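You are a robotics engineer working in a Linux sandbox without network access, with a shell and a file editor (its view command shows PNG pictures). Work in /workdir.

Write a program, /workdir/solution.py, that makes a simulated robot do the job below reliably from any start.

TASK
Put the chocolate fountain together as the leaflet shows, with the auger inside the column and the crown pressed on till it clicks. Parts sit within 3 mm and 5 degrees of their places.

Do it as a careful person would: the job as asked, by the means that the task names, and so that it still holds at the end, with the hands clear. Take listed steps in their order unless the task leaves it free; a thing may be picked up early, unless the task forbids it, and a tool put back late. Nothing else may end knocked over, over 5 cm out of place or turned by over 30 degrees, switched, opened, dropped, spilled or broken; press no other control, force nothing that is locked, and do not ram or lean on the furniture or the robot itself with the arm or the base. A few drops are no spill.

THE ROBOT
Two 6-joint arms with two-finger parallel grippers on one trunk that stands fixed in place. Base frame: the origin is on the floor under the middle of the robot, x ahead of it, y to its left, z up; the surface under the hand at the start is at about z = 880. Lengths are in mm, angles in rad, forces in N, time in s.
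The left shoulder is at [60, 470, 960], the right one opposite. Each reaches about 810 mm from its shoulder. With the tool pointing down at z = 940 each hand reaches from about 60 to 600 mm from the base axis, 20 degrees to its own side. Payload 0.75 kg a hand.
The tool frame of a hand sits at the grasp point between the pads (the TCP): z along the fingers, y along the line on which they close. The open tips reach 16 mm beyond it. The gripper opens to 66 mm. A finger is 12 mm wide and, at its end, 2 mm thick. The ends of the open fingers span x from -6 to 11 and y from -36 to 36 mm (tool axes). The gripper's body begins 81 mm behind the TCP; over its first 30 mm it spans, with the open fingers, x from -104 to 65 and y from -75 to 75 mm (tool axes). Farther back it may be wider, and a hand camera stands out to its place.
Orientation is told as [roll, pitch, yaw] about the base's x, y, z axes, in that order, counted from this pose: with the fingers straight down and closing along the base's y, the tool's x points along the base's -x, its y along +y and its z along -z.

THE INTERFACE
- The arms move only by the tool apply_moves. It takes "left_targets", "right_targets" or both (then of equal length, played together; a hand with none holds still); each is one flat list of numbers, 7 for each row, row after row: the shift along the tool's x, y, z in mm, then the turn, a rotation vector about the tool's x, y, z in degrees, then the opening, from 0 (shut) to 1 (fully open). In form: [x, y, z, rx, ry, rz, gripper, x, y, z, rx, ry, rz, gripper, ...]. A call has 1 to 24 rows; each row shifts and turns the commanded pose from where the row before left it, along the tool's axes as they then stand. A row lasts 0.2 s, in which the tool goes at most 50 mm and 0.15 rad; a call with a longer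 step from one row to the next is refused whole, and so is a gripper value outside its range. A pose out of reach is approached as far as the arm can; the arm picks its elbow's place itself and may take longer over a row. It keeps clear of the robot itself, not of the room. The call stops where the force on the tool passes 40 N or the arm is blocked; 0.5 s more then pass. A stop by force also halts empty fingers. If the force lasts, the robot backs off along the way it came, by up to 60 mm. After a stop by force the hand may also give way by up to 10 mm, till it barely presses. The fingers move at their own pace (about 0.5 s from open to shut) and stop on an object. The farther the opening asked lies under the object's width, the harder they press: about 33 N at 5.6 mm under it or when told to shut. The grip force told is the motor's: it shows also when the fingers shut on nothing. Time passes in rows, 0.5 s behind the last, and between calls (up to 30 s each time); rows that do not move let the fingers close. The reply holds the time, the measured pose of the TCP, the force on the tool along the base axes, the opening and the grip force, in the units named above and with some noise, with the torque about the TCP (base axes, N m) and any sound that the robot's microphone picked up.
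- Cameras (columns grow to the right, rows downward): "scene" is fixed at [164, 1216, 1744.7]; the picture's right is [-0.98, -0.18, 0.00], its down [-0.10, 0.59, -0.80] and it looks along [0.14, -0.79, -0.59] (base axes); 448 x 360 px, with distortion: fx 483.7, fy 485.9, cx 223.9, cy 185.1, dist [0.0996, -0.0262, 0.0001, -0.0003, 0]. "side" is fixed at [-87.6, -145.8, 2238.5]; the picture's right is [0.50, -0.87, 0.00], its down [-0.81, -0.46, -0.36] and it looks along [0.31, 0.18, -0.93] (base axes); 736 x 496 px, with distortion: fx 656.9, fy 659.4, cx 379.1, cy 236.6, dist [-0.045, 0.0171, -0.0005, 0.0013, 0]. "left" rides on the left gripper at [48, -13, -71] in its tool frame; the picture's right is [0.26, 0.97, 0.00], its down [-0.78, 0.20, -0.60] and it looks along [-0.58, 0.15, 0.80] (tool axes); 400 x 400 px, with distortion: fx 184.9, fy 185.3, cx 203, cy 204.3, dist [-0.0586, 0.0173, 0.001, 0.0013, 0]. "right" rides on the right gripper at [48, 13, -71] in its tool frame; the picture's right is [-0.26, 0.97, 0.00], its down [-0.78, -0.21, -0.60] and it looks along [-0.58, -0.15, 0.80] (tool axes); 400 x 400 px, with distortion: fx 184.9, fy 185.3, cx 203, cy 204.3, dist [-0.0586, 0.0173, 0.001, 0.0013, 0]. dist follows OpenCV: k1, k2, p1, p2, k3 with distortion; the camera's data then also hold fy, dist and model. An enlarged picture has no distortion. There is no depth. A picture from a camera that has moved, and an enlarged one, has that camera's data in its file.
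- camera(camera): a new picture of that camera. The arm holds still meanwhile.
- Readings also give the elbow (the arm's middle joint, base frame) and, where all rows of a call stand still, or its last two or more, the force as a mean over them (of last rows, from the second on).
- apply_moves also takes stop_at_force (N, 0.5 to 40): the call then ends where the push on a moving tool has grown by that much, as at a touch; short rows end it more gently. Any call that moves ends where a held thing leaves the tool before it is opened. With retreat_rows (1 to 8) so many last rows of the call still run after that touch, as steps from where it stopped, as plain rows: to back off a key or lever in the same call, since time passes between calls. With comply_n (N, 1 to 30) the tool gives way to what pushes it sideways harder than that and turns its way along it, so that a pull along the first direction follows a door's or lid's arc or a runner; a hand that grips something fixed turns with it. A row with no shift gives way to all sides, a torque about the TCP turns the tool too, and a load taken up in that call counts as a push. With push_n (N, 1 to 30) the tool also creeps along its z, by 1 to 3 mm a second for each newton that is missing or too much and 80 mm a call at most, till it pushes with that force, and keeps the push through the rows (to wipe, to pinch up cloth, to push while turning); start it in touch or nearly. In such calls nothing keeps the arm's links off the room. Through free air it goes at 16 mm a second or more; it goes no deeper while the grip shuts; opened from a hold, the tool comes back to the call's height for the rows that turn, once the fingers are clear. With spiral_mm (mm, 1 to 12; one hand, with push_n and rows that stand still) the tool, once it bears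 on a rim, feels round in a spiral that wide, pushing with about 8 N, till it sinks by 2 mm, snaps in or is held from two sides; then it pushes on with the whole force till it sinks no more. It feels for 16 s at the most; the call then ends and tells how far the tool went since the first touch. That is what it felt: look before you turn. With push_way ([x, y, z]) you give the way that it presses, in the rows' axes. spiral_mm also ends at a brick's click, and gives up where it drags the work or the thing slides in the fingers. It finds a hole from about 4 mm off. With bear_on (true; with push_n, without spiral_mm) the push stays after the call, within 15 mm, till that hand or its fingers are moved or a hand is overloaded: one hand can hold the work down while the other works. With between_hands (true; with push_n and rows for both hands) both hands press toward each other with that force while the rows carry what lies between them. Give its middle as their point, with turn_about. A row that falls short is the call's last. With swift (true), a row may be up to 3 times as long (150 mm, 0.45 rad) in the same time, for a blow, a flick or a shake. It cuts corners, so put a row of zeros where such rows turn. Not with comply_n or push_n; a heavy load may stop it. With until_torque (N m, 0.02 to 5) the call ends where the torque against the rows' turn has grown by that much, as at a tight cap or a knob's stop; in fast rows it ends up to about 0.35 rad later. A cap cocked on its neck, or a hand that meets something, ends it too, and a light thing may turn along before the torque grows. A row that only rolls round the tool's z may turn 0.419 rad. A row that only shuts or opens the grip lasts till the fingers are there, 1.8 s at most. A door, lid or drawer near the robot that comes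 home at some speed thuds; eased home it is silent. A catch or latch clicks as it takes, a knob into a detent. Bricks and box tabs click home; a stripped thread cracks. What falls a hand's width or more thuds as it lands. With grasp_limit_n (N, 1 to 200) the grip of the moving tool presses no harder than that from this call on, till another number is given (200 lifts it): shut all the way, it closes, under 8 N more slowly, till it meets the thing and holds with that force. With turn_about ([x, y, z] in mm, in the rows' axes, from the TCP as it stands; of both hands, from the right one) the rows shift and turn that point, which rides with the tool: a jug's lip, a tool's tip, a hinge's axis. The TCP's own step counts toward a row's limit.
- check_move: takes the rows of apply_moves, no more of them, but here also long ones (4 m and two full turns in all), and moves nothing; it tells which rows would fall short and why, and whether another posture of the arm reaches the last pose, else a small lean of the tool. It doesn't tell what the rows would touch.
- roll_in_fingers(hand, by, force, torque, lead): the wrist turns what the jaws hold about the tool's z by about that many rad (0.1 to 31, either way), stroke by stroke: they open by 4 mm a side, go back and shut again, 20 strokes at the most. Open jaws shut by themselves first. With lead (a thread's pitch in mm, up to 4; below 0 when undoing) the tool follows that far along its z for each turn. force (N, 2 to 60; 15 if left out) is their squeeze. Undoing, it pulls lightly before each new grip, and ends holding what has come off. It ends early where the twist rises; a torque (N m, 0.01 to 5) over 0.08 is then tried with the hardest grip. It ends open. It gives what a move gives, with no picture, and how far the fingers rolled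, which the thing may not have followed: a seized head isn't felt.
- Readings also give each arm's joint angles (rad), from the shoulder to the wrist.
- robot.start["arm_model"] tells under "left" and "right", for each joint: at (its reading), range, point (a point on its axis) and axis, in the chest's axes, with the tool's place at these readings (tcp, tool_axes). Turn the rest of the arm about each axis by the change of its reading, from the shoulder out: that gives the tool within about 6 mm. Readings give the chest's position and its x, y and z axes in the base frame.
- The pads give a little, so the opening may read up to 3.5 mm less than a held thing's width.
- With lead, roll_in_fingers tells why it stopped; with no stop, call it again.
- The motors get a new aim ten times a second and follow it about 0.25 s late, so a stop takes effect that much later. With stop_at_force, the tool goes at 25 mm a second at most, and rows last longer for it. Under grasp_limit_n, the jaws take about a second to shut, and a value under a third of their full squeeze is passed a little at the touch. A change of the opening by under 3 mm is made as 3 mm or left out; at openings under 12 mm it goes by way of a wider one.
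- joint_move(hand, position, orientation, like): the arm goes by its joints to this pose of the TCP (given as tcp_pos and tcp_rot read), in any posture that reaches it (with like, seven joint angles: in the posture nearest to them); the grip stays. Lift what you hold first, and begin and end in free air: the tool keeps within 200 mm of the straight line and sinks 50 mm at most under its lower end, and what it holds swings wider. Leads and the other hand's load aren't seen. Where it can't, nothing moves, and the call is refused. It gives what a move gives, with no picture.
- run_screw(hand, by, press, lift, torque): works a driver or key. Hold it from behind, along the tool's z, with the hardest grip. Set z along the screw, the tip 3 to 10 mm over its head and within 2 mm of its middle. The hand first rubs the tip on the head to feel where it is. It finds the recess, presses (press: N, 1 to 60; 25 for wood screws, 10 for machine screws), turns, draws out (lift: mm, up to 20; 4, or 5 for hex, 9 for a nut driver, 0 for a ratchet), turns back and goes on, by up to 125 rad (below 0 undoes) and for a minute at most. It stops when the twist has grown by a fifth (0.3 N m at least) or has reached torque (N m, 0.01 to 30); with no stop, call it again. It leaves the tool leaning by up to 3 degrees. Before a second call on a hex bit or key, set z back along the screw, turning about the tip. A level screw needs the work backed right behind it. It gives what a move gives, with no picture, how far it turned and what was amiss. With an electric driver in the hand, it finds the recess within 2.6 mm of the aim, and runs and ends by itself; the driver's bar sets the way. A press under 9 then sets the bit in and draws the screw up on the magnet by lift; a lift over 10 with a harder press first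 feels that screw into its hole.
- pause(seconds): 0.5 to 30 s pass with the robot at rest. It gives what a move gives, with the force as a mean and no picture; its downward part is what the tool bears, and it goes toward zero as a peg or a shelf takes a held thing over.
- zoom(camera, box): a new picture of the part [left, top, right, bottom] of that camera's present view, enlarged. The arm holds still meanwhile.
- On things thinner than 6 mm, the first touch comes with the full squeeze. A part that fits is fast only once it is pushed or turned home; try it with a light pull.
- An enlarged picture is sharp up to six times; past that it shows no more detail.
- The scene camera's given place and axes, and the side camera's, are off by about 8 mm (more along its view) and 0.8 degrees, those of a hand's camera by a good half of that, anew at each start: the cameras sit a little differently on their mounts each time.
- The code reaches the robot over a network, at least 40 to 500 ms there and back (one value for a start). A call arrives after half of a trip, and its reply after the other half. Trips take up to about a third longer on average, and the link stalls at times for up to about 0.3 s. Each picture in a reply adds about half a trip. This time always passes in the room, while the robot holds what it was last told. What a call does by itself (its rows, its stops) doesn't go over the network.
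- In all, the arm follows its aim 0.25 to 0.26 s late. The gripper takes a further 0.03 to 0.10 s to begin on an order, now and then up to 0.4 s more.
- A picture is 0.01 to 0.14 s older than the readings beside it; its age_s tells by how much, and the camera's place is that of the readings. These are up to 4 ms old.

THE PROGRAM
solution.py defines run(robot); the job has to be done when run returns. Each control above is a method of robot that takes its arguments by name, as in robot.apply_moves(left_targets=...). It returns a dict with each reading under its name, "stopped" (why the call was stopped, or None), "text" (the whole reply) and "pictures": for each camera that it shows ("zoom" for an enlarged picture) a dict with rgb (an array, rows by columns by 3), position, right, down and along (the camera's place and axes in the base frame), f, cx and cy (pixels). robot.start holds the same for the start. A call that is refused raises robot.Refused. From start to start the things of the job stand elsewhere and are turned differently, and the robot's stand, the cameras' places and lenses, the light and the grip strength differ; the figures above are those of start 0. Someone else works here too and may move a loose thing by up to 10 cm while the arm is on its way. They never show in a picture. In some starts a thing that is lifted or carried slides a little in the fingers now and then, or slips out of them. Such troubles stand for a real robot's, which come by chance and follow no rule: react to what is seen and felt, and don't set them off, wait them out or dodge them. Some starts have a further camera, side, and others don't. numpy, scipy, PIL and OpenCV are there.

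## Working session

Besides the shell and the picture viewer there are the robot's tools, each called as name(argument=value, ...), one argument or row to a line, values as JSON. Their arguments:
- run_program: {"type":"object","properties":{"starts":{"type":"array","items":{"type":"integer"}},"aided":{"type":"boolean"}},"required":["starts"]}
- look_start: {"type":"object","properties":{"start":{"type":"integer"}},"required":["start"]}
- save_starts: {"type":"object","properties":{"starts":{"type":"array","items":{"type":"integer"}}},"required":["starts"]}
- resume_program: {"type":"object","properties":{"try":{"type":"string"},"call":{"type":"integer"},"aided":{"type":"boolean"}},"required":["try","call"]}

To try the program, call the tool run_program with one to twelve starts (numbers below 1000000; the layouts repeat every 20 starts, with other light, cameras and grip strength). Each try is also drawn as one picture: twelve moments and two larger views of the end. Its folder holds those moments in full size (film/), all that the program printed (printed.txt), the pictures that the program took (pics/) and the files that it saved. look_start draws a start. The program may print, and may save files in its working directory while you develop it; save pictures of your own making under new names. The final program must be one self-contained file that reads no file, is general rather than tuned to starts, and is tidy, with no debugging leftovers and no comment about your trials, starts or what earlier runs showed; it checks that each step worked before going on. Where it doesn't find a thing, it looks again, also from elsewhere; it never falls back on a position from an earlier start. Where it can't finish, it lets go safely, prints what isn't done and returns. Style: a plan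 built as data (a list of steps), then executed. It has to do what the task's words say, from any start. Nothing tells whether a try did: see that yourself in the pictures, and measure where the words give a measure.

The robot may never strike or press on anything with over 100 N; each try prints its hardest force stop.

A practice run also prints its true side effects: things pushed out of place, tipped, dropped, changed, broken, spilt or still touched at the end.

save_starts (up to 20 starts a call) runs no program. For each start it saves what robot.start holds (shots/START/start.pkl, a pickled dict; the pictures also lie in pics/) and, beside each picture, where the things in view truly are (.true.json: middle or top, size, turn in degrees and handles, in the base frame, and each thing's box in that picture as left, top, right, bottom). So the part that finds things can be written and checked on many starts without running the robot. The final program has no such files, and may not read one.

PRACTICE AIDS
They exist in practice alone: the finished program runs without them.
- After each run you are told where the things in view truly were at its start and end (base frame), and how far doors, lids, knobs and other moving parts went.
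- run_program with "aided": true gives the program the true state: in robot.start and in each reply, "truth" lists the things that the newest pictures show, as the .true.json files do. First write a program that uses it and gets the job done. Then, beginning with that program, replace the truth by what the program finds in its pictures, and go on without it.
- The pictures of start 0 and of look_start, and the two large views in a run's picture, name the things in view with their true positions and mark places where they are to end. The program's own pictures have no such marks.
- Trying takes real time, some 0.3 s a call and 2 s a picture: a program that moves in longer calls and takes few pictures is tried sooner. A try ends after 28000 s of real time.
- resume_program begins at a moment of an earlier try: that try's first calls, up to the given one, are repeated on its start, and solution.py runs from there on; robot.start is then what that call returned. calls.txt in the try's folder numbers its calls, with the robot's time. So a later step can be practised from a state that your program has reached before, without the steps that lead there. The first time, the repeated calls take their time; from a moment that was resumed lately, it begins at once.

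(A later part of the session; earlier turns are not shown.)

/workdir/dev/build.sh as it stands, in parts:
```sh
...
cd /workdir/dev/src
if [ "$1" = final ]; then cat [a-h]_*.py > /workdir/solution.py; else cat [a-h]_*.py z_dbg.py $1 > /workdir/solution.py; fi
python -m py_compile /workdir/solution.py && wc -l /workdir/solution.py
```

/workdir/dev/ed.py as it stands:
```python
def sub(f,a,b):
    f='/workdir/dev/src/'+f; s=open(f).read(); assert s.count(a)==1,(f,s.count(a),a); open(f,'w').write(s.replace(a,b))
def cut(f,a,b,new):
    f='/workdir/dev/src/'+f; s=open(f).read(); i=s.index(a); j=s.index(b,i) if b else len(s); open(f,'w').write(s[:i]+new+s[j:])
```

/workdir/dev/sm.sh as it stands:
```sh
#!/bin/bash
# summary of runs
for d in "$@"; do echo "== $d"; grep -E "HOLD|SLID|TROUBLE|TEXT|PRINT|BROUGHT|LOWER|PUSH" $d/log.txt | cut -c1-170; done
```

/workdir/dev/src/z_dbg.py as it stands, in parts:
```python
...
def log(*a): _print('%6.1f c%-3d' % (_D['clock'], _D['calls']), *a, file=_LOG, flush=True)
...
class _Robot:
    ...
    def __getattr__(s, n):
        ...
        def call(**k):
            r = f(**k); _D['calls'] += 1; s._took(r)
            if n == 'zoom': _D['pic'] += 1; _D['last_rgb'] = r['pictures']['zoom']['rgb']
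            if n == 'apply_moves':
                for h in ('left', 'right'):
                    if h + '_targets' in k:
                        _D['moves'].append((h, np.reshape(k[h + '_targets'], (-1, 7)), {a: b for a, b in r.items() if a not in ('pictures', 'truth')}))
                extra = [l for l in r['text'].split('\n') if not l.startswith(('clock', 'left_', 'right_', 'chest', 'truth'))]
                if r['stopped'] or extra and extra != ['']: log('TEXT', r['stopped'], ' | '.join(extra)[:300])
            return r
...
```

```bash
cd /workdir/runs; ../dev/sm.sh 015_start0 015_start15 | cut -c1-150; grep -B6 -A3 -m1 TROUBLE 015_start8/log.txt | cut -c1-200; grep HOLD 015_start8/log.txt | tail -1;  grep -B7 -A5 -m1 TROUBLE 015_start6/log.txt | cut -c1-200
```

```text
== 015_start0
   3.5 c1   TEXT None left joints allow a turn about the tool's z of: [2.967, -2.967]
   5.1 c2   TEXT None left joints allow a turn about the tool's z of: [2.967, -2.967]
   8.4 c5   TEXT None left joints allow a turn about the tool's z of: [2.967, -2.967]
  11.6 c8   TEXT None left joints allow a turn about the tool's z of: [2.967, -2.967]
  17.9 c11  TEXT None right joints allow a turn about the tool's z of: [2.967, -2.967]
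  19.7 c12  TEXT None right joints allow a turn about the tool's z of: [2.967, -2.967]
  23.1 c15  TEXT None right joints allow a turn about the tool's z of: [2.967, -2.967]
  26.4 c18  TEXT None right joints allow a turn about the tool's z of: [2.967, -2.967]
  32.1 c21  TEXT None left joints allow a turn about the tool's z of: [2.967, -2.967]
  35.4 c24  TEXT None left joints allow a turn about the tool's z of: [2.967, -2.967]
  37.9 c26  TEXT None left joints allow a turn about the tool's z of: [2.793, -3.142]
  41.6 c28  TEXT None left joints allow a turn about the tool's z of: [3.665, -2.443]
  45.4 c30  TEXT None left joints allow a turn about the tool's z of: [2.269, -3.665]
  48.8 c32  TEXT None left joints allow a turn about the tool's z of: [2.967, -2.967]
  54.3 c33  TEXT None right joints allow a turn about the tool's z of: [2.967, -2.967]
  57.1 c35  TEXT None right joints allow a turn about the tool's z of: [3.316, -2.793]
  59.6 c37  TEXT None right joints allow a turn about the tool's z of: [2.967, -2.967]
  62.1 c39  TEXT None right joints allow a turn about the tool's z of: [3.491, -2.618]
  67.8 c41  TEXT None right joints allow a turn about the tool's z of: [2.967, -2.967]
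  69.6 c42  TEXT None left joints allow a turn about the tool's z of: [2.967, -2.967]
  81.3 c61  TEXT None left joints allow a turn about the tool's z of: [2.967, -2.967]
  84.7 c62  TEXT None right joints allow a turn about the tool's z of: [2.967, -2.967]
  84.7 c68  HOLD basin left (13, 49, 62) cost 11 dip 66 yaws 0 -45 None at [340.67 471.2  884.3 ]
  91.4 c69  TEXT None left joints allow a turn about the tool's z of: [2.967, -2.967]
  93.9 c71  TEXT None left joints allow a turn about the tool's z of: [2.967, -2.967]
  96.4 c73  TEXT None left joints allow a turn about the tool's z of: [2.967, -2.967]
  98.0 c75  TEXT None left joints allow a turn about the tool's z of: [2.967, -2.967]
  99.6 c76  TEXT None left joints allow a turn about the tool's z of: [2.967, -2.967]
 102.0 c77  TEXT None left joints allow a turn about the tool's z of: [2.967, -2.967]
 111.2 c79  TEXT None left joints allow a turn about the tool's z of: [3.142, -2.967]
 113.6 c80  TEXT None left joints allow a turn about the tool's z of: [2.967, -2.967]
 116.8 c81  TEXT None right joints allow a turn about the tool's z of: [2.967, -2.967]
 117.9 c82  TEXT None left joints allow a turn about the tool's z of: [2.967, -2.967]
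 119.1 c83  TEXT None left joints allow a turn about the tool's z of: [2.967, -2.967]
 123.1 c87  TEXT None left joints allow a turn about the tool's z of: [2.967, -2.967]
 125.8 c91  TEXT None left joints allow a turn about the tool's z of: [2.967, -2.967]
 127.0 c92  TEXT None left joints allow a turn about the tool's z of: [2.967, -2.967]
 128.2 c93  TEXT None left joints allow a turn about the tool's z of: [2.967, -2.967]
 129.4 c94  TEXT None left joints allow a turn about the tool's z of: [2.967, -2.967]
 131.1 c95  TEXT None left joints allow a turn about the tool's z of: [2.967, -2.967]
 132.5 c96  TEXT None left joints allow a turn about the tool's z of: [2.967, -2.967]
 132.5 c99  LOWER basin [ 0.12  0.01 25.34] lean 0.3 -> [ 0.35 -0.59  0.76] lean 0.3
 135.2 c100 TEXT None left joints allow a turn about the tool's z of: [2.967, -2.967]
 136.8 c101 TEXT None left joints allow a turn about the tool's z of: [2.967, -2.967]
 139.8 c102 TEXT None left joints allow a turn about the tool's z of: [2.967, -2.967]
 139.8 c104 BROUGHT basin [-0.07 -0.93  0.51] lean 0.2 from base [-0.07 -0.93] truth [390.0, 149.0, 970.0]
 139.8 c104 HOLD auger left (57, 25.5, 38) cost 8 dip 38 yaws -71 -65 None at [296.67 327.99 884.63]
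 146.1 c105 TEXT None left joints allow a turn about the tool's z of: [1.047, -4.887]
 148.7 c107 TEXT None left joints allow a turn about the tool's z of: [1.047, -4.887]
 149.8 c108 TEXT None left joints allow a turn about the tool's z of: [1.047, -4.887]
 152.3 c110 TEXT None left joints allow a turn about the tool's z of: [1.047, -5.061]
 154.4 c112 TEXT None left joints allow a turn about the tool's z of: [1.047, -5.061]
 156.7 c113 TEXT None left joints allow a turn about the tool's z of: [1.222, -4.712]
 161.9 c115 TEXT None left joints allow a turn about the tool's z of: [2.094, -4.014]
 163.7 c116 TEXT None right joints allow a turn about the tool's z of: [2.967, -2.967]
 166.9 c120 TEXT None left joints allow a turn about the tool's z of: [2.094, -4.014]
 170.0 c124 TEXT None left joints allow a turn about the tool's z of: [2.094, -4.014]
 172.8 c128 TEXT None left joints allow a turn about the tool's z of: [2.094, -4.014]
 175.6 c132 TEXT None left joints allow a turn about the tool's z of: [2.094, -4.014]
 178.5 c136 TEXT None left joints allow a turn about the tool's z of: [2.094, -4.014]
 179.7 c137 TEXT None left joints allow a turn about the tool's z of: [1.92, -4.014]
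 181.1 c138 TEXT None left joints allow a turn about the tool's z of: [1.92, -4.014]
 182.4 c139 TEXT None left joints allow a turn about the tool's z of: [1.92, -4.014]
 184.4 c140 TEXT None left joints allow a turn about the tool's z of: [1.92, -4.014]
 185.8 c141 TEXT None left joints allow a turn about the tool's z of: [1.92, -4.189]
 185.8 c144 LOWER auger [-0.81 -0.16 22.55] lean 0.3 -> [ 0.59 -0.81 -0.33] lean 0.3
 188.9 c145 TEXT None left joints allow a turn about the tool's z of: [1.92, -4.014]
 190.5 c146 TEXT None left joints allow a turn about the tool's z of: [1.92, -4.014]
 193.5 c147 TEXT None left joints allow a turn about the tool's z of: [1.92, -4.014]
 193.5 c149 BROUGHT auger [ 0.21 -0.5  -0.14] lean 0.0 from base [ 0.21 -0.5 ] truth [390.0, 150.0, 1050.0]
 193.5 c149 HOLD column left (75, 47.4, 25) cost 17 dip 25 yaws -91 -65 None at [554.17 177.04 883.41]
 198.1 c150 TEXT None left joints allow a turn about the tool's z of: [1.222, -4.887]
 200.4 c152 TEXT None left joints allow a turn about the tool's z of: [1.222, -4.887]
 202.8 c154 TEXT None left joints allow a turn about the tool's z of: [1.222, -4.887]
 204.4 c156 TEXT None left joints allow a turn about the tool's z of: [1.222, -4.887]
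 205.6 c157 TEXT None left joints allow a turn about the tool's z of: [1.222, -4.887]
 207.2 c158 TEXT None left joints allow a turn about the tool's z of: [1.222, -4.887]
 209.5 c159 TEXT None left joints allow a turn about the tool's z of: [1.222, -4.712]
 216.8 c161 TEXT None left joints allow a turn about the tool's z of: [2.443, -3.491]
 218.4 c162 TEXT None left joints allow a turn about the tool's z of: [2.269, -3.84]
 219.7 c163 TEXT None right joints allow a turn about the tool's z of: [2.967, -2.967]
 223.1 c167 TEXT None left joints allow a turn about the tool's z of: [2.094, -3.84]
 226.6 c171 TEXT None left joints allow a turn about the tool's z of: [1.92, -4.014]
 227.8 c172 TEXT None left joints allow a turn about the tool's z of: [1.92, -4.014]
 231.4 c176 TEXT None left joints allow a turn about the tool's z of: [1.745, -4.189]
 235.0 c180 TEXT None left joints allow a turn about the tool's z of: [1.571, -4.363]
 239.2 c184 TEXT None left joints allow a turn about the tool's z of: [1.396, -4.538]
 241.9 c188 TEXT None left joints allow a turn about the tool's z of: [1.396, -4.538]
 244.7 c192 TEXT None left joints allow a turn about the tool's z of: [1.396, -4.538]
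 247.6 c196 TEXT None left joints allow a turn about the tool's z of: [1.396, -4.538]
 250.3 c200 TEXT None left joints allow a turn about the tool's z of: [1.396, -4.538]
 251.5 c201 TEXT None left joints allow a turn about the tool's z of: [1.396, -4.712]
 252.9 c202 TEXT None left joints allow a turn about the tool's z of: [1.396, -4.712]
 254.3 c203 TEXT None left joints allow a turn about the tool's z of: [1.396, -4.712]
 256.2 c204 TEXT None left joints allow a turn about the tool's z of: [1.222, -4.712]
 257.6 c205 TEXT None left joints allow a turn about the tool's z of: [1.222, -4.712]
 257.6 c208 LOWER column [-0.56  0.03 21.35] lean 0.2 -> [-0.2  -0.03  0.51] lean 0.1
 260.4 c209 TEXT None left joints allow a turn about the tool's z of: [1.222, -4.712]
 262.0 c210 TEXT None left joints allow a turn about the tool's z of: [1.222, -4.712]
 264.9 c211 TEXT None left joints allow a turn about the tool's z of: [1.396, -4.538]
 264.9 c213 BROUGHT column [-0.59  0.21  0.57] lean 0.4 from base [-0.58 -0.58] truth [390.0, 149.0, 1042.0]
 264.9 c213 HOLD large tier left (30.5, 55, 36) cost 25 dip 44 yaws -17 -45 None at [400.42 -54.17 885.34]
 271.7 c214 TEXT None right joints allow a turn about the tool's z of: [2.967, -2.967]
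 277.8 c215 TEXT None left joints allow a turn about the tool's z of: [4.363, -1.571]
 280.2 c217 TEXT None left joints allow a turn about the tool's z of: [4.363, -1.571]
 281.4 c218 TEXT None left joints allow a turn about the tool's z of: [4.363, -1.571]
 283.9 c220 TEXT None left joints allow a turn about the tool's z of: [4.363, -1.571]
 285.5 c222 TEXT None left joints allow a turn about the tool's z of: [4.363, -1.571]
 287.1 c223 TEXT None left joints allow a turn about the tool's z of: [4.363, -1.571]
 289.6 c224 TEXT stopped in row 7 (left hand): the held thing left the tool; the commanded pose is now the measured one left joints allow a turn about
 289.6 c224 TROUBLE the left arm stopped: stopped in row 7 (left hand): the held thing left the tool; the commanded pose is now the measured one
 289.6 c224 PRINT Taking stock: the left arm stopped: stopped in row 7 (left hand): the held thing left the tool; the commanded pose is now the measur
 292.5 c226 TEXT None left joints allow a turn about the tool's z of: [4.189, -1.745]
 294.3 c227 TEXT None left joints allow a turn about the tool's z of: [4.189, -1.745]
 297.2 c228 TEXT None left joints allow a turn about the tool's z of: [4.189, -1.745]
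 303.0 c229 TEXT None left joints allow a turn about the tool's z of: [2.967, -2.967]
 303.9 c230 TEXT None left joints allow a turn about the tool's z of: [2.967, -2.967]
 307.8 c231 TEXT None right joints allow a turn about the tool's z of: [2.967, -2.967]
 307.8 c233 HOLD large tier left (30.5, 55, 36) cost 25 dip 44 yaws -7 -45 None at [396.99 -53.65 885.53]
 312.7 c234 TEXT None right joints allow a turn about the tool's z of: [2.967, -2.967]
 319.1 c235 TEXT None left joints allow a turn about the tool's z of: [4.363, -1.571]
 320.4 c236 TEXT None left joints allow a turn about the tool's z of: [4.538, -1.571]
 322.6 c238 TEXT None left joints allow a turn about the tool's z of: [4.538, -1.571]
 325.1 c240 TEXT None left joints allow a turn about the tool's z of: [4.363, -1.571]
 327.1 c242 TEXT None left joints allow a turn about the tool's z of: [4.363, -1.571]
 329.4 c243 TEXT None left joints allow a turn about the tool's z of: [4.363, -1.571]
 336.2 c245 TEXT None left joints allow a turn about the tool's z of: [3.142, -2.967]
 337.6 c246 TEXT None left joints allow a turn about the tool's z of: [2.967, -2.967]
 342.9 c247 TEXT None right joints allow a turn about the tool's z of: [2.967, -2.967]
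 344.1 c248 TEXT None left joints allow a turn about the tool's z of: [2.967, -2.967]
 345.3 c249 TEXT None left joints allow a turn about the tool's z of: [2.967, -2.967]
 348.8 c253 TEXT None left joints allow a turn about the tool's z of: [2.967, -2.967]
 349.9 c254 TEXT None left joints allow a turn about the tool's z of: [2.967, -2.967]
 353.4 c258 TEXT None left joints allow a turn about the tool's z of: [2.967, -2.967]
 357.6 c262 TEXT None left joints allow a turn about the tool's z of: [2.967, -2.967]
 360.3 c266 TEXT None left joints allow a turn about the tool's z of: [2.967, -2.967]
 363.1 c270 TEXT None left joints allow a turn about the tool's z of: [2.967, -2.967]
 364.5 c271 TEXT None left joints allow a turn about the tool's z of: [2.967, -2.967]
 365.8 c272 TEXT None left joints allow a turn about the tool's z of: [2.967, -2.967]
 367.2 c273 TEXT None left joints allow a turn about the tool's z of: [2.967, -2.967]
 369.2 c274 TEXT None left joints allow a turn about the tool's z of: [2.967, -2.967]
 371.0 c275 TEXT None left joints allow a turn about the tool's z of: [2.967, -2.967]
 372.7 c276 TEXT None left joints allow a turn about the tool's z of: [2.967, -2.967]
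 373.9 c277 TEXT None left joints allow a turn about the tool's z of: [3.142, -2.967]
 373.9 c280 LOWER large tier [-0.41 -0.4  44.67] lean 0.1 -> [0.17 0.34 0.26] lean 0.1
 376.6 c281 TEXT None left joints allow a turn about the tool's z of: [3.142, -2.967]
 378.1 c282 TEXT None left joints allow a turn about the tool's z of: [3.142, -2.967]
 381.1 c283 TEXT None left joints allow a turn about the tool's z of: [2.967, -2.967]
 381.1 c285 BROUGHT large tier [0.14 0.22 0.29] lean 0.6 from base [-0.5  -0.96] truth [390.0, 149.0, 1008.0]
 381.1 c285 HOLD medium tier left (28.5, 48.6, 36) cost 7 dip 36 yaws -39 -25 None at [ 299.73 -164.74  885.39]
 387.7 c286 TEXT None right joints allow a turn about the tool's z of: [2.967, -2.967]
 392.4 c287 TEXT None left joints allow a turn about the tool's z of: [4.363, -1.571]
 394.7 c289 TEXT None left joints allow a turn about the tool's z of: [4.363, -1.571]
 395.9 c290 TEXT None left joints allow a turn about the tool's z of: [4.363, -1.571]
 397.1 c291 TEXT None left joints allow a turn about the tool's z of: [4.363, -1.571]
 399.5 c293 TEXT None left joints allow a turn about the tool's z of: [4.363, -1.745]
 401.5 c295 TEXT None left joints allow a turn about the tool's z of: [4.363, -1.745]
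 403.9 c296 TEXT None left joints allow a turn about the tool's z of: [4.189, -1.92]
 411.2 c298 TEXT None left joints allow a turn about the tool's z of: [3.491, -2.443]
 413.2 c299 TEXT None left joints allow a turn about the tool's z of: [3.665, -2.269]
 418.5 c300 TEXT None right joints allow a turn about the tool's z of: [2.967, -2.967]
 419.7 c301 TEXT None left joints allow a turn about the tool's z of: [3.665, -2.269]
 420.8 c302 TEXT None left joints allow a turn about the tool's z of: [3.665, -2.269]
 424.3 c306 TEXT None left joints allow a turn about the tool's z of: [3.84, -2.094]
 425.5 c307 TEXT None left joints allow a turn about the tool's z of: [3.84, -2.094]
 429.8 c311 TEXT None left joints allow a turn about the tool's z of: [4.014, -2.094]
 432.5 c315 TEXT None left joints allow a turn about the tool's z of: [3.84, -2.094]
 435.2 c319 TEXT None left joints allow a turn about the tool's z of: [3.84, -2.094]
 438.1 c323 TEXT None left joints allow a turn about the tool's z of: [3.84, -2.094]
 439.5 c324 TEXT None left joints allow a turn about the tool's z of: [4.014, -2.094]
< truncated lines 172-396 >
 266.8 c191 TEXT None left joints allow a turn about the tool's z of: [1.396, -4.538]
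 268.3 c192 TEXT None left joints allow a turn about the tool's z of: [1.396, -4.538]
 268.3 c195 LOWER column [-0.09  0.24 21.84] lean 0.1 -> [ 0.42 -0.13  0.9 ] lean 0.3
 271.4 c196 TEXT None left joints allow a turn about the tool's z of: [1.396, -4.538]
 273.0 c197 TEXT None left joints allow a turn about the tool's z of: [1.396, -4.538]
 276.1 c198 TEXT None left joints allow a turn about the tool's z of: [1.396, -4.538]
 276.1 c200 BROUGHT column [-0.19 -0.38  1.13] lean 0.1 from base [-0.14 -0.81] truth [390.0, -1.0, 1042.0]
 276.1 c200 HOLD large tier right (30.5, 55, 36) cost 14 dip 36 yaws 79 74 None at [ 392.83 -201.05  884.94]
 280.3 c201 TEXT None right joints allow a turn about the tool's z of: [5.061, -0.873]
 282.9 c203 TEXT None right joints allow a turn about the tool's z of: [5.061, -0.873]
 284.2 c204 TEXT None right joints allow a turn about the tool's z of: [5.061, -0.873]
 286.7 c206 TEXT None right joints allow a turn about the tool's z of: [5.061, -0.873]
 288.9 c208 TEXT None right joints allow a turn about the tool's z of: [5.061, -0.873]
 291.3 c209 TEXT None right joints allow a turn about the tool's z of: [4.887, -1.047]
 297.3 c211 TEXT None left joints allow a turn about the tool's z of: [3.142, -2.967]
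 304.5 c212 TEXT None right joints allow a turn about the tool's z of: [3.665, -2.269]
 305.7 c213 TEXT None right joints allow a turn about the tool's z of: [3.665, -2.269]
 310.1 c214 TEXT None left joints allow a turn about the tool's z of: [3.142, -2.967]
 310.1 c215 SLID large tier [ 4.45 -0.29  2.75] 1.2deg
 313.7 c218 TEXT None right joints allow a turn about the tool's z of: [3.665, -2.269]
 314.9 c219 TEXT None right joints allow a turn about the tool's z of: [3.665, -2.269]
 318.8 c223 TEXT None right joints allow a turn about the tool's z of: [3.84, -2.269]
 320.1 c224 TEXT None right joints allow a turn about the tool's z of: [3.84, -2.269]
 321.4 c225 TEXT None right joints allow a turn about the tool's z of: [3.84, -2.269]
 321.4 c226 SLID large tier [3.46 0.06 2.19] 2.3deg
 325.9 c229 TEXT None right joints allow a turn about the tool's z of: [3.84, -2.094]
 329.0 c233 TEXT None right joints allow a turn about the tool's z of: [3.84, -2.094]
 330.5 c234 TEXT None right joints allow a turn about the tool's z of: [3.84, -2.094]
 331.9 c235 TEXT None right joints allow a turn about the tool's z of: [3.84, -2.094]
 333.5 c236 TEXT None right joints allow a turn about the tool's z of: [3.84, -2.094]
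 335.8 c237 TEXT None right joints allow a turn about the tool's z of: [3.84, -2.094]
 338.0 c238 TEXT None right joints allow a turn about the tool's z of: [3.84, -2.094]
 340.3 c239 TEXT None right joints allow a turn about the tool's z of: [4.014, -2.094]
 341.9 c240 TEXT None right joints allow a turn about the tool's z of: [4.014, -2.094]
 343.3 c241 TEXT None right joints allow a turn about the tool's z of: [4.014, -2.094]
 343.3 c244 LOWER large tier [ 0.05  0.18 44.68] lean 0.3 -> [-0.53 -0.23  0.3 ] lean 0.3
 346.3 c245 TEXT None right joints allow a turn about the tool's z of: [4.014, -2.094]
 347.9 c246 TEXT None right joints allow a turn about the tool's z of: [4.014, -2.094]
 350.9 c247 TEXT None right joints allow a turn about the tool's z of: [4.014, -2.094]
 350.9 c249 BROUGHT large tier [-0.39  0.06  0.28] lean 0.5 from base [-0.71 -0.09] truth [389.0, 0.0, 1008.0]
 350.9 c249 HOLD medium tier right (28.5, 48.6, 36) cost 8 dip 40 yaws 75 55 None at [ 290.73 -306.37  885.36]
 356.6 c250 TEXT None right joints allow a turn about the tool's z of: [5.061, -0.873]
 359.2 c252 TEXT None right joints allow a turn about the tool's z of: [5.061, -0.873]
 361.8 c254 TEXT None right joints allow a turn about the tool's z of: [5.236, -0.873]
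 363.6 c256 TEXT None right joints allow a turn about the tool's z of: [5.236, -0.873]
 365.2 c257 TEXT None right joints allow a turn about the tool's z of: [5.236, -0.873]
 367.6 c258 TEXT None right joints allow a turn about the tool's z of: [4.887, -1.047]
 375.1 c260 TEXT None right joints allow a turn about the tool's z of: [3.142, -2.793]
 377.1 c261 TEXT None right joints allow a turn about the tool's z of: [3.142, -2.967]
 378.7 c262 TEXT None left joints allow a turn about the tool's z of: [3.142, -2.967]
 380.0 c263 TEXT None right joints allow a turn about the tool's z of: [3.142, -2.967]
 381.2 c264 TEXT None right joints allow a turn about the tool's z of: [3.142, -2.967]
 385.0 c268 TEXT None right joints allow a turn about the tool's z of: [3.142, -2.967]
 389.8 c272 TEXT None right joints allow a turn about the tool's z of: [3.142, -2.967]
 393.1 c276 TEXT None right joints allow a turn about the tool's z of: [3.142, -2.967]
 394.5 c277 TEXT None right joints allow a turn about the tool's z of: [3.142, -2.967]
 395.8 c278 TEXT None right joints allow a turn about the tool's z of: [3.142, -2.967]
 397.1 c279 TEXT None right joints allow a turn about the tool's z of: [3.142, -2.967]
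 398.9 c280 TEXT None right joints allow a turn about the tool's z of: [3.142, -2.967]
 401.0 c281 TEXT None right joints allow a turn about the tool's z of: [3.142, -2.967]
 402.6 c282 TEXT None right joints allow a turn about the tool's z of: [3.142, -2.967]
 402.6 c285 LOWER medium tier [-0.4  -0.1  42.93] lean 0.2 -> [0.41 0.73 0.86] lean 0.2
 405.7 c286 TEXT None right joints allow a turn about the tool's z of: [3.142, -2.967]
 407.1 c287 TEXT None right joints allow a turn about the tool's z of: [3.142, -2.967]
 410.2 c288 TEXT None right joints allow a turn about the tool's z of: [3.142, -2.967]
 410.2 c290 BROUGHT medium tier [0.22 0.82 1.06] lean 0.2 from base [0.08 0.74] truth [390.0, 1.0, 1051.0]
 410.2 c290 HOLD small tier right (26.5, 42.2, 38) cost 4 dip 38 yaws 39 55 None at [ 410.82 -349.97  886.54]
 416.0 c291 TEXT None right joints allow a turn about the tool's z of: [4.887, -1.222]
 418.6 c293 TEXT None right joints allow a turn about the tool's z of: [5.061, -1.047]
 419.9 c294 TEXT None right joints allow a turn about the tool's z of: [5.061, -1.047]
 422.5 c296 TEXT None right joints allow a turn about the tool's z of: [5.236, -0.873]
 423.7 c297 TEXT None right joints allow a turn about the tool's z of: [5.236, -0.873]
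 424.9 c298 TEXT None right joints allow a turn about the tool's z of: [5.236, -0.873]
 426.8 c300 TEXT None right joints allow a turn about the tool's z of: [5.236, -0.873]
 428.1 c301 TEXT None right joints allow a turn about the tool's z of: [5.236, -0.873]
 429.7 c302 TEXT None right joints allow a turn about the tool's z of: [5.236, -0.873]
 432.1 c303 TEXT None right joints allow a turn about the tool's z of: [4.712, -1.222]
 439.0 c305 TEXT None right joints allow a turn about the tool's z of: [3.142, -2.967]
 441.0 c306 TEXT None right joints allow a turn about the tool's z of: [2.967, -2.967]
 442.6 c307 TEXT None left joints allow a turn about the tool's z of: [3.142, -2.967]
 446.8 c311 TEXT None right joints allow a turn about the tool's z of: [3.142, -2.967]
 449.8 c315 TEXT None right joints allow a turn about the tool's z of: [3.142, -2.967]
 453.2 c319 TEXT None right joints allow a turn about the tool's z of: [3.142, -2.967]
 454.4 c320 TEXT None right joints allow a turn about the tool's z of: [3.142, -2.967]
 455.9 c321 TEXT None right joints allow a turn about the tool's z of: [3.142, -2.967]
 457.4 c322 TEXT None right joints allow a turn about the tool's z of: [3.142, -2.967]
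 459.3 c323 TEXT None right joints allow a turn about the tool's z of: [3.142, -2.967]
 461.1 c324 TEXT None right joints allow a turn about the tool's z of: [3.142, -2.967]
 463.0 c325 TEXT None right joints allow a turn about the tool's z of: [3.142, -2.967]
 464.6 c326 TEXT None right joints allow a turn about the tool's z of: [3.142, -2.967]
 464.6 c329 LOWER small tier [-0.35  0.37 48.56] lean 0.3 -> [-0.04  0.62  0.74] lean 0.3
 467.8 c330 TEXT None right joints allow a turn about the tool's z of: [3.142, -2.967]
 469.4 c331 TEXT None right joints allow a turn about the tool's z of: [3.142, -2.967]
 472.4 c332 TEXT None right joints allow a turn about the tool's z of: [3.142, -2.967]
 472.4 c334 BROUGHT small tier [-0.29  0.83  0.8 ] lean 0.2 from base [-0.76  1.45] truth [390.0, 1.0, 1090.0]
 472.4 c334 HOLD crown left (23, 56, 42) cost 3 dip 42 yaws -63 -55 None at [ 260.53 -192.55  883.07]
 478.4 c335 TEXT None right joints allow a turn about the tool's z of: [3.142, -2.967]
 483.0 c336 TEXT None left joints allow a turn about the tool's z of: [3.665, -2.443]
 485.4 c338 TEXT None left joints allow a turn about the tool's z of: [3.491, -2.443]
 486.6 c339 TEXT None left joints allow a turn about the tool's z of: [3.491, -2.443]
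 487.8 c340 TEXT None left joints allow a turn about the tool's z of: [3.665, -2.443]
 490.4 c342 TEXT None left joints allow a turn about the tool's z of: [3.491, -2.443]
 492.2 c344 TEXT None left joints allow a turn about the tool's z of: [3.491, -2.443]
 493.4 c345 TEXT None left joints allow a turn about the tool's z of: [3.491, -2.443]
 494.7 c346 TEXT None left joints allow a turn about the tool's z of: [3.491, -2.443]
 496.4 c347 TEXT None left joints allow a turn about the tool's z of: [3.491, -2.443]
 498.8 c348 TEXT None left joints allow a turn about the tool's z of: [3.491, -2.618]
 505.8 c350 TEXT None left joints allow a turn about the tool's z of: [2.967, -2.967]
 507.0 c351 TEXT None left joints allow a turn about the tool's z of: [2.967, -2.967]
 511.5 c352 TEXT None right joints allow a turn about the tool's z of: [3.142, -2.967]
 512.7 c353 TEXT None left joints allow a turn about the tool's z of: [2.967, -2.967]
 516.2 c357 TEXT None left joints allow a turn about the tool's z of: [2.967, -2.967]
 519.5 c361 TEXT None left joints allow a turn about the tool's z of: [2.967, -2.967]
 522.5 c365 TEXT None left joints allow a turn about the tool's z of: [3.142, -2.967]
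 525.9 c369 TEXT None left joints allow a turn about the tool's z of: [3.142, -2.967]
 527.4 c370 TEXT None left joints allow a turn about the tool's z of: [3.142, -2.967]
 528.8 c371 TEXT None left joints allow a turn about the tool's z of: [3.142, -2.967]
 530.2 c372 TEXT None left joints allow a turn about the tool's z of: [3.142, -2.967]
 530.2 c375 LOWER crown [ 0.18 -0.19 17.32] lean 0.2 -> [0.27 0.73 7.2 ] lean 0.4
 533.6 c376 TEXT None left joints allow a turn about the tool's z of: [3.142, -2.967]
 536.8 c380 TEXT None left joints allow a turn about the tool's z of: [2.967, -2.967]
 539.8 c384 TEXT None left joints allow a turn about the tool's z of: [2.967, -2.967]
 543.0 c388 TEXT None left joints allow a turn about the tool's z of: [3.142, -2.967]
 544.5 c389 TEXT None left joints allow a turn about the tool's z of: [3.142, -2.967]
 545.9 c390 TEXT None left joints allow a turn about the tool's z of: [3.142, -2.967]
 547.2 c391 TEXT None left joints allow a turn about the tool's z of: [2.967, -2.967]
 548.6 c392 TEXT None left joints allow a turn about the tool's z of: [2.967, -2.967]
 548.6 c395 LOWER crown [-0.4   0.21 17.1 ] lean 0.2 -> [-0.04  0.57  0.84] lean 0.2
 553.2 c396 TEXT None left joints allow a turn about the tool's z of: [3.142, -2.967]
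 553.2 c396 PUSH 12 [387.2, 2.6, 1144.6] [2.6, -4.9, 11.4] 53.4 None
 555.8 c397 TEXT None left joints allow a turn about the tool's z of: [3.142, -2.967]
 555.8 c397 PUSH 18 [386.5, 2.4, 1144.0] [1.7, -4.1, 19.0] 53.4 None
 558.4 c398 TEXT None left joints allow a turn about the tool's z of: [3.142, -2.967] | heard: snap
 558.4 c398 PUSH 24 [386.7, 1.0, 1142.3] [2.4, -4.8, 26.3] 53.1 snap
 561.0 c399 TEXT None left joints allow a turn about the tool's z of: [3.142, -2.967]
 561.0 c399 PUSH 1 [386.8, 3.5, 1143.0] [-0.5, 1.1, 6.9] 53.1 None
 563.7 c400 TEXT None left joints allow a turn about the tool's z of: [3.142, -2.967]
 563.7 c400 PUSH 1 [386.6, 4.6, 1143.1] [-1.7, 2.0, 6.1] 53.1 None
 565.0 c401 TEXT None left joints allow a turn about the tool's z of: [3.142, -2.967]
 566.6 c402 TEXT None left joints allow a turn about the tool's z of: [3.142, -2.967]
 569.6 c403 TEXT None left joints allow a turn about the tool's z of: [3.142, -2.967]
 569.6 c405 TROUBLE the crown does not show on its seat
 569.6 c405 PRINT Taking stock: the crown does not show on its seat.
 573.0 c406 TEXT None left joints allow a turn about the tool's z of: [2.967, -2.967]
 578.0 c408 TEXT None left joints allow a turn about the tool's z of: [3.142, -2.967]
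 582.3 c409 TEXT None right joints allow a turn about the tool's z of: [2.967, -2.967]
 582.3 c409 PRINT The fountain is put together.
 251.2 c237 TEXT None left joints allow a turn about the tool's z of: [4.189, -1.745]
 251.2 c237   move l 1 to [488. -28. 923.] off [ 0.3 -0.5  1.5] 0.3deg bias [ -2   0  -8 -15  11   1] F [4.3, -8.4, -1.0] w 65.9
 252.6 c238 TEXT None left joints allow a turn about the tool's z of: [4.189, -1.745]
 254.8 c239 TEXT None left joints allow a turn about the tool's z of: [4.189, -1.92]
 254.8 c239   move l 1 to [489. -28. 975.] off [ 0.1  0.9 -6.3] 0.5deg bias [ -2   0 -14 -18   6  -1] F [0.5, -0.1, -3.6] w 54.7
 254.8 c240   see#166 l large tier box 400 ok 0.77 n77 d [-0.2  0.1] [-0.1 -0.4 -0.4] chi 0 err [ 4.2  0.5 -0.4] lean 0.5/0
 254.8 c240 TROUBLE the left arm has no clear way
 254.8 c240 TROUBLE the left arm has no clear way
 254.8 c240 PRINT Taking stock: the left arm has no clear way.
 258.4 c242 TEXT None left joints allow a turn about the tool's z of: [4.189, -1.92]
 230.2 c224 HOLD large tier left (30.5, 55, 36) cost 37 dip 40 yaws -9 -56 None at [490.82 -29.7  884.4 ]
 296.4 c278   move r 1 to [ 317. -300.  961.] off [-0.1 -0.4  2. ] 0.3deg bias [ 3  1  2 -4  3 -3] F [2.3, 3.3, -0.7] w 65.9
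 296.4 c279   see#170 r medium tier box 155 ok 0.70 n137 d [0.  0.2] [-0.8  0.9  0.3] chi 0 err [-0.  -2.  -0.5] lean 0.0/0
 298.3 c280 TEXT None right joints allow a turn about the tool's z of: [0.873, -5.061]
 298.3 c280   move r 1 to [ 345. -300.  940.] off [-1.2 -0.9 -0.4] 0.3deg bias [ 0 -1  3 -2  1 -4] F [-2.4, -2.1, 1.2] w 65.9
 299.4 c281 TEXT None right joints allow a turn about the tool's z of: [0.873, -5.061]
 299.4 c281   move r 1 to [ 345. -300.  940.] off [0.5 0.  0. ] 0.4deg bias [ 2  0  3 -2  1 -5] F [-3.5, -1.0, 0.4] w 65.9
 299.4 c282   see#171 r medium tier box 199 NO 0.20 n134 d [ 0.  -0.4] [-0.5 -0.3  0.4] chi 1 err [-12.  -52.   -0.5] lean 0.0/0
 299.4 c282 TROUBLE the medium tier is not where it was
 299.4 c282 PRINT Taking stock: the medium tier is not where it was.
 302.1 c284 TEXT None right joints allow a turn about the tool's z of: [0.873, -5.061]
 302.1 c284   move r 1 to [ 346. -299.  941.] off [ 0.1  0.2 -0.3] 0.0deg bias [ 2  0  3 -2  1 -5] F [-1.9, -1.5, -0.4] w 65.9
 303.3 c285 TEXT None right joints allow a turn about the tool's z of: [0.873, -5.061]
 306.0 c286 TEXT None right joints allow a turn about the tool's z of: [1.047, -4.887]
```

```bash
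cd /workdir/dev; python - <<'EOF'
from ed import *
sub('z_dbg.py',"'chest', 'truth'))]","'chest', 'truth', 'left joints allow', 'right joints allow')) and l]")
sub('z_dbg.py',"extra and extra != ['']","extra")
EOF
cat > sm.sh <<'EOF'
#!/bin/bash
# summary of runs: sm.sh PATTERN dirs
p=$1; shift
for d in "$@"; do echo "== $d"; grep -E "$p" $d/log.txt | grep -v "joints allow" | cut -c1-170 | head -${N:-30}; done
EOF
cat t6.py; cd ../runs; grep -v "joints allow" 015_start6/log.txt | grep -A8 -m1 TROUBLE | cut -c1-200 | tail -6; grep -v "joints allow" 015_start15/log.txt | tail -24 | head -14 | cut -c1-200; ../dev/sm.sh "LOWER|SLID|PUSH|TROUBLE" 015_start0 015_start6 015_start8 | grep -v "clear way"
```

```text
from lib import *
SEATS=[Seat('basin','base',72,22),Seat('auger','base',94,18),Seat('column','basin',3,18),Seat('large tier','column',33.5,40),Seat('medium tier','column',76.4,38),Seat('small tier','column',116.3,41),Seat('crown','column',160,12)]
def truth(s):
    T={}
    for f in glob.glob(f'/workdir/shots/{s}/pics/*.true.json'):
        for t in json.load(open(f))['things']:
            if 'fountain' in t['name']: T[t['name'].replace('fountain ','')]=np.r_[t['centre'][:2],t['foot_top_z'][0]]
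    return T
def fake(s):
    r=types.SimpleNamespace(start=pickle.load(open(f'/workdir/shots/{s}/start.pkl','rb')))
    c=Fitter(r); T=truth(s)
    for n,p in T.items(): c.world.put(n,None,shift(*p),spread(1,1,1,1))
    c.site=T['base']; return c,T
if __name__=='__main__':
  for s in range(20):
    c,T=fake(s); out=[]; t0=time.time()
    if len(T)<8: print(s,'missing',set(SHAPES)-set(T)); continue
    for st in SEATS:
        end=c.world[st.host][:3,3]+st.height*UP
        hs=[c.hold_for(a,st.part,T[st.part],end,c.stack_top()+15-end[2],c.stack) for a in c.arms]
        h=min(hs,key=lambda h:h.cost)
        out.append('%s%d/%d c%3.0f(%3.0f)'%(h.arm.name[0],h.grip.height,round(h.dip/DEG),h.cost,max(x.cost for x in hs)))
        c.world.put(st.part,None,shift(*end),spread(1,1,1,1)); c.stack.append(st.part)
    print('%2d'%s,T['base'][:2].astype(int),' | '.join(out),'%.1fs'%(time.time()-t0))
 306.0 c286   move r 1 to [ 290. -297.  990.] off [ 0.  -0.7 -1.3] 0.2deg bias [ 1 -1 -1 -4 -3 -7] F [1.1, -0.2, -3.7] w 65.9
 310.2 c287   move l 1 to [ 330.  440. 1230.] off [ 0.5 -3.   1. ] 1.3deg bias [ -2 -17   3   1  -3  -5] F [-1.7, -0.9, -4.8] w 63.2
 310.2 c287 TROUBLE the right arm has no clear way
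 310.2 c287 TROUBLE the right arm has no clear way
 310.2 c287 TROUBLE the right arm has no clear way
 310.2 c287 TROUBLE the right arm has no clear way
 558.4 c398 PUSH 24 [386.7, 1.0, 1142.3] [2.4, -4.8, 26.3] 53.1 snap
 561.0 c399 PUSH 1 [386.8, 3.5, 1143.0] [-0.5, 1.1, 6.9] 53.1 None
 563.7 c400 PUSH 1 [386.6, 4.6, 1143.1] [-1.7, 2.0, 6.1] 53.1 None
 565.0 c401   move l 1 to [ 390.    5. 1147.] off [0.1 0.1 0. ] 0.1deg bias [-2  1 -3 -7  3  2] F [-1.4, 1.6, 5.1] w 53.1
 569.6 c403   move l 1 to [ 360.   50. 1187.] off [  1.7  -2.4 -20.4] 3.3deg bias [ -2   1 -29 -20   1  -1] F [1.7, -4.0, 1.3] w 66.1
 569.6 c404   see#272 l crown box 100 NO 0.31 n118 d [-0.3  1.8] [ 2.5  2.4 -1.3] chi 13 err [  2.4   3.4 -13.6] lean 1.4/0
 569.6 c405   see#273 r crown box 69 NO 0.27 n115 d [0.8 0.1] [ 0.1  0.6 -0.1] chi 1 err [  2.4   3.4 -13.6] lean 1.4/0
 569.6 c405 TROUBLE the crown does not show on its seat
 569.6 c405 PRINT Taking stock: the crown does not show on its seat.
 573.0 c406   move l 1 to [ 323.   98. 1203.] off [0.8 1.1 1.4] 0.2deg bias [ -5   0 -30 -21   5   6] F [2.5, -4.4, 3.4] w 66.1
 573.0 c407   see#274 l crown box 70 ok 0.86 n137 d [-0.   0.1] [ 1.5  0.5 -0.7] chi 1 err [ 3.8 -1.4  0.1] lean 0.1/0
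 578.0 c408   move l 1 to [ 330.  440. 1230.] off [ 1.8 -2.7  6. ] 2.2deg bias [ 24  54 -37 -33  31  20] F [-2.3, -0.3, -3.9] w 66.1
 582.3 c409   move r 1 to [ 330. -440. 1230.] off [-0.   2.2  0.1] 0.7deg bias [ 8 -2  0  1 -4 -7] F [-1.9, 0.5, -4.2] w 63.8
 582.3 c409 PRINT The fountain is put together.
== 015_start0
 132.5 c99  LOWER basin [ 0.12  0.01 25.34] lean 0.3 -> [ 0.35 -0.59  0.76] lean 0.3
 185.8 c144 LOWER auger [-0.81 -0.16 22.55] lean 0.3 -> [ 0.59 -0.81 -0.33] lean 0.3
 257.6 c208 LOWER column [-0.56  0.03 21.35] lean 0.2 -> [-0.2  -0.03  0.51] lean 0.1
 289.6 c224 TROUBLE the left arm stopped: stopped in row 7 (left hand): the held thing left the tool; the commanded pose is now the measured one
 373.9 c280 LOWER large tier [-0.41 -0.4  44.67] lean 0.1 -> [0.17 0.34 0.26] lean 0.1
 440.9 c328 LOWER medium tier [ 0.55 -0.28 44.01] lean 0.3 -> [ 0.86 -1.03 36.02] lean 0.2
 452.2 c342 LOWER medium tier [-0.61 -0.25 44.12] lean 0.1 -> [ 2.68 -1.55 38.79] lean 0.5
 473.7 c362 LOWER medium tier [ 0.32  0.17 43.83] lean 0.2 -> [ 0.78 -0.53  0.88] lean 0.5
 498.9 c377 TROUBLE the right arm stopped: stopped in row 8 (right hand): the held thing left the tool; the commanded pose is now the measured one
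 620.0 c457 LOWER small tier [-0.81 -1.88 52.57] lean 0.7 -> [-0.51 -0.59  0.77] lean 0.6
 681.1 c501 LOWER crown [ 0.2  -0.17 15.78] lean 0.1 -> [ 0.1  -0.73  0.48] lean 0.4
 685.2 c502 PUSH 12 [386.1, 145.5, 1150.6] [0.9, 0.1, 12.3] 54.3 None
 687.8 c503 PUSH 18 [386.4, 144.9, 1148.4] [0.1, 0.9, 18.7] 53.8 snap
 690.4 c504 PUSH 1 [385.0, 146.3, 1147.9] [-1.5, 0.1, 4.9] 53.8 None
 692.9 c505 PUSH 1 [385.3, 146.0, 1147.9] [-0.8, 1.7, 4.3] 53.8 None
== 015_start6
 116.8 c108 LOWER basin [-0.24 -0.57 25.62] lean 0.2 -> [ 0.45 -0.43  5.01] lean 0.3
 129.2 c125 LOWER basin [ 0.09  0.63 27.64] lean 0.1 -> [-0.21  0.07  0.65] lean 0.1
 165.5 c158 LOWER auger [-0.37 -0.1  22.15] lean 0.3 -> [-0.02 -0.53 -0.46] lean 0.3
 223.8 c213 LOWER column [-0.4  -0.31 22.78] lean 0.3 -> [-0.27  0.08  0.73] lean 0.3
 286.6 c272 LOWER large tier [ 0.33 -0.38 44.91] lean 0.1 -> [0.88 0.24 0.72] lean 0.6
 299.4 c282 TROUBLE the medium tier is not where it was
 310.2 c287 TROUBLE the medium tier does not get onto its seat
== 015_start8
 123.2 c118 LOWER basin [-0.14  0.25 26.11] lean 0.3 -> [ 0.64 -0.49  1.01] lean 0.2
 165.7 c158 LOWER auger [ 0.08  0.6  22.56] lean 0.4 -> [-0.08 -0.54 -0.24] lean 0.3
 223.9 c219 LOWER column [-0.74  0.51 21.45] lean 0.4 -> [ 0.1  -0.71  0.65] lean 0.4
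 285.4 c258 TROUBLE the large tier does not get onto its seat
```

```bash
cd /workdir/runs; cut -c1-150 012_start1/printed.txt
```

```text
start 563.6 [386.1, 102.3, 1156.5] [-0.075, -0.834, -0.782] [3.8, -4.3, 3.6] [0.07, 0.08, 0.06] 53.0 None [] ['arm_model']
0 564.8 [386.2, 102.4, 1156.6] [-0.076, -0.843, -0.782] [3.7, -4.3, 4.2] [0.1, 0.1, 0.03] 53.0 None [] []
1 566.1 [386.0, 102.8, 1156.7] [-0.077, -0.853, -0.78] [2.6, -4.3, 5.9] [0.07, 0.05, 0.04] 53.0 None [] []
2 567.3 [385.6, 103.3, 1156.6] [-0.078, -0.861, -0.781] [2.9, -3.8, 7.7] [0.12, 0.07, 0.05] 53.0 None [] []
3 568.6 [385.9, 103.1, 1156.7] [-0.08, -0.868, -0.778] [1.6, -3.1, 8.6] [0.1, 0.06, 0.05] 53.0 None [] []
4 569.9 [385.9, 103.1, 1156.7] [-0.08, -0.873, -0.778] [1.1, -2.5, 8.8] [0.19, 0.11, 0.04] 53.0 None [] []
5 571.1 [386.0, 103.3, 1156.7] [-0.08, -0.88, -0.776] [1.3, -2.4, 11.9] [0.18, 0.09, 0.03] 53.0 None [] []
6 572.4 [385.8, 103.6, 1156.8] [-0.082, -0.888, -0.777] [1.1, -1.9, 11.5] [0.19, 0.11, 0.06] 53.0 None [] []
back 573.9 [383.6, 106.9, 1157.6] [-0.079, -0.84, -0.777] [-2.0, 3.6, -2.5] [-0.07, -0.05, -0.09] 53.0 None [] []
up 575.2 [383.7, 106.6, 1158.5] [-0.077, -0.834, -0.777] [-3.1, 2.9, -3.7] [-0.05, -0.05, -0.06] 53.0 None [] []
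up 576.5 [384.1, 106.6, 1161.1] [-0.075, -0.834, -0.778] [-3.4, 3.8, -4.1] [-0.03, -0.06, -0.06] 53.0 None [] []
up 577.8 [383.6, 106.9, 1163.5] [-0.075, -0.833, -0.78] [-4.0, 2.4, -3.8] [-0.02, -0.04, 0.0] 53.0 None [] []
up 579.1 [383.5, 106.9, 1167.2] [-0.075, -0.834, -0.778] [-2.7, 3.2, -3.5] [-0.01, -0.03, 0.01] 53.2 None [] []
```

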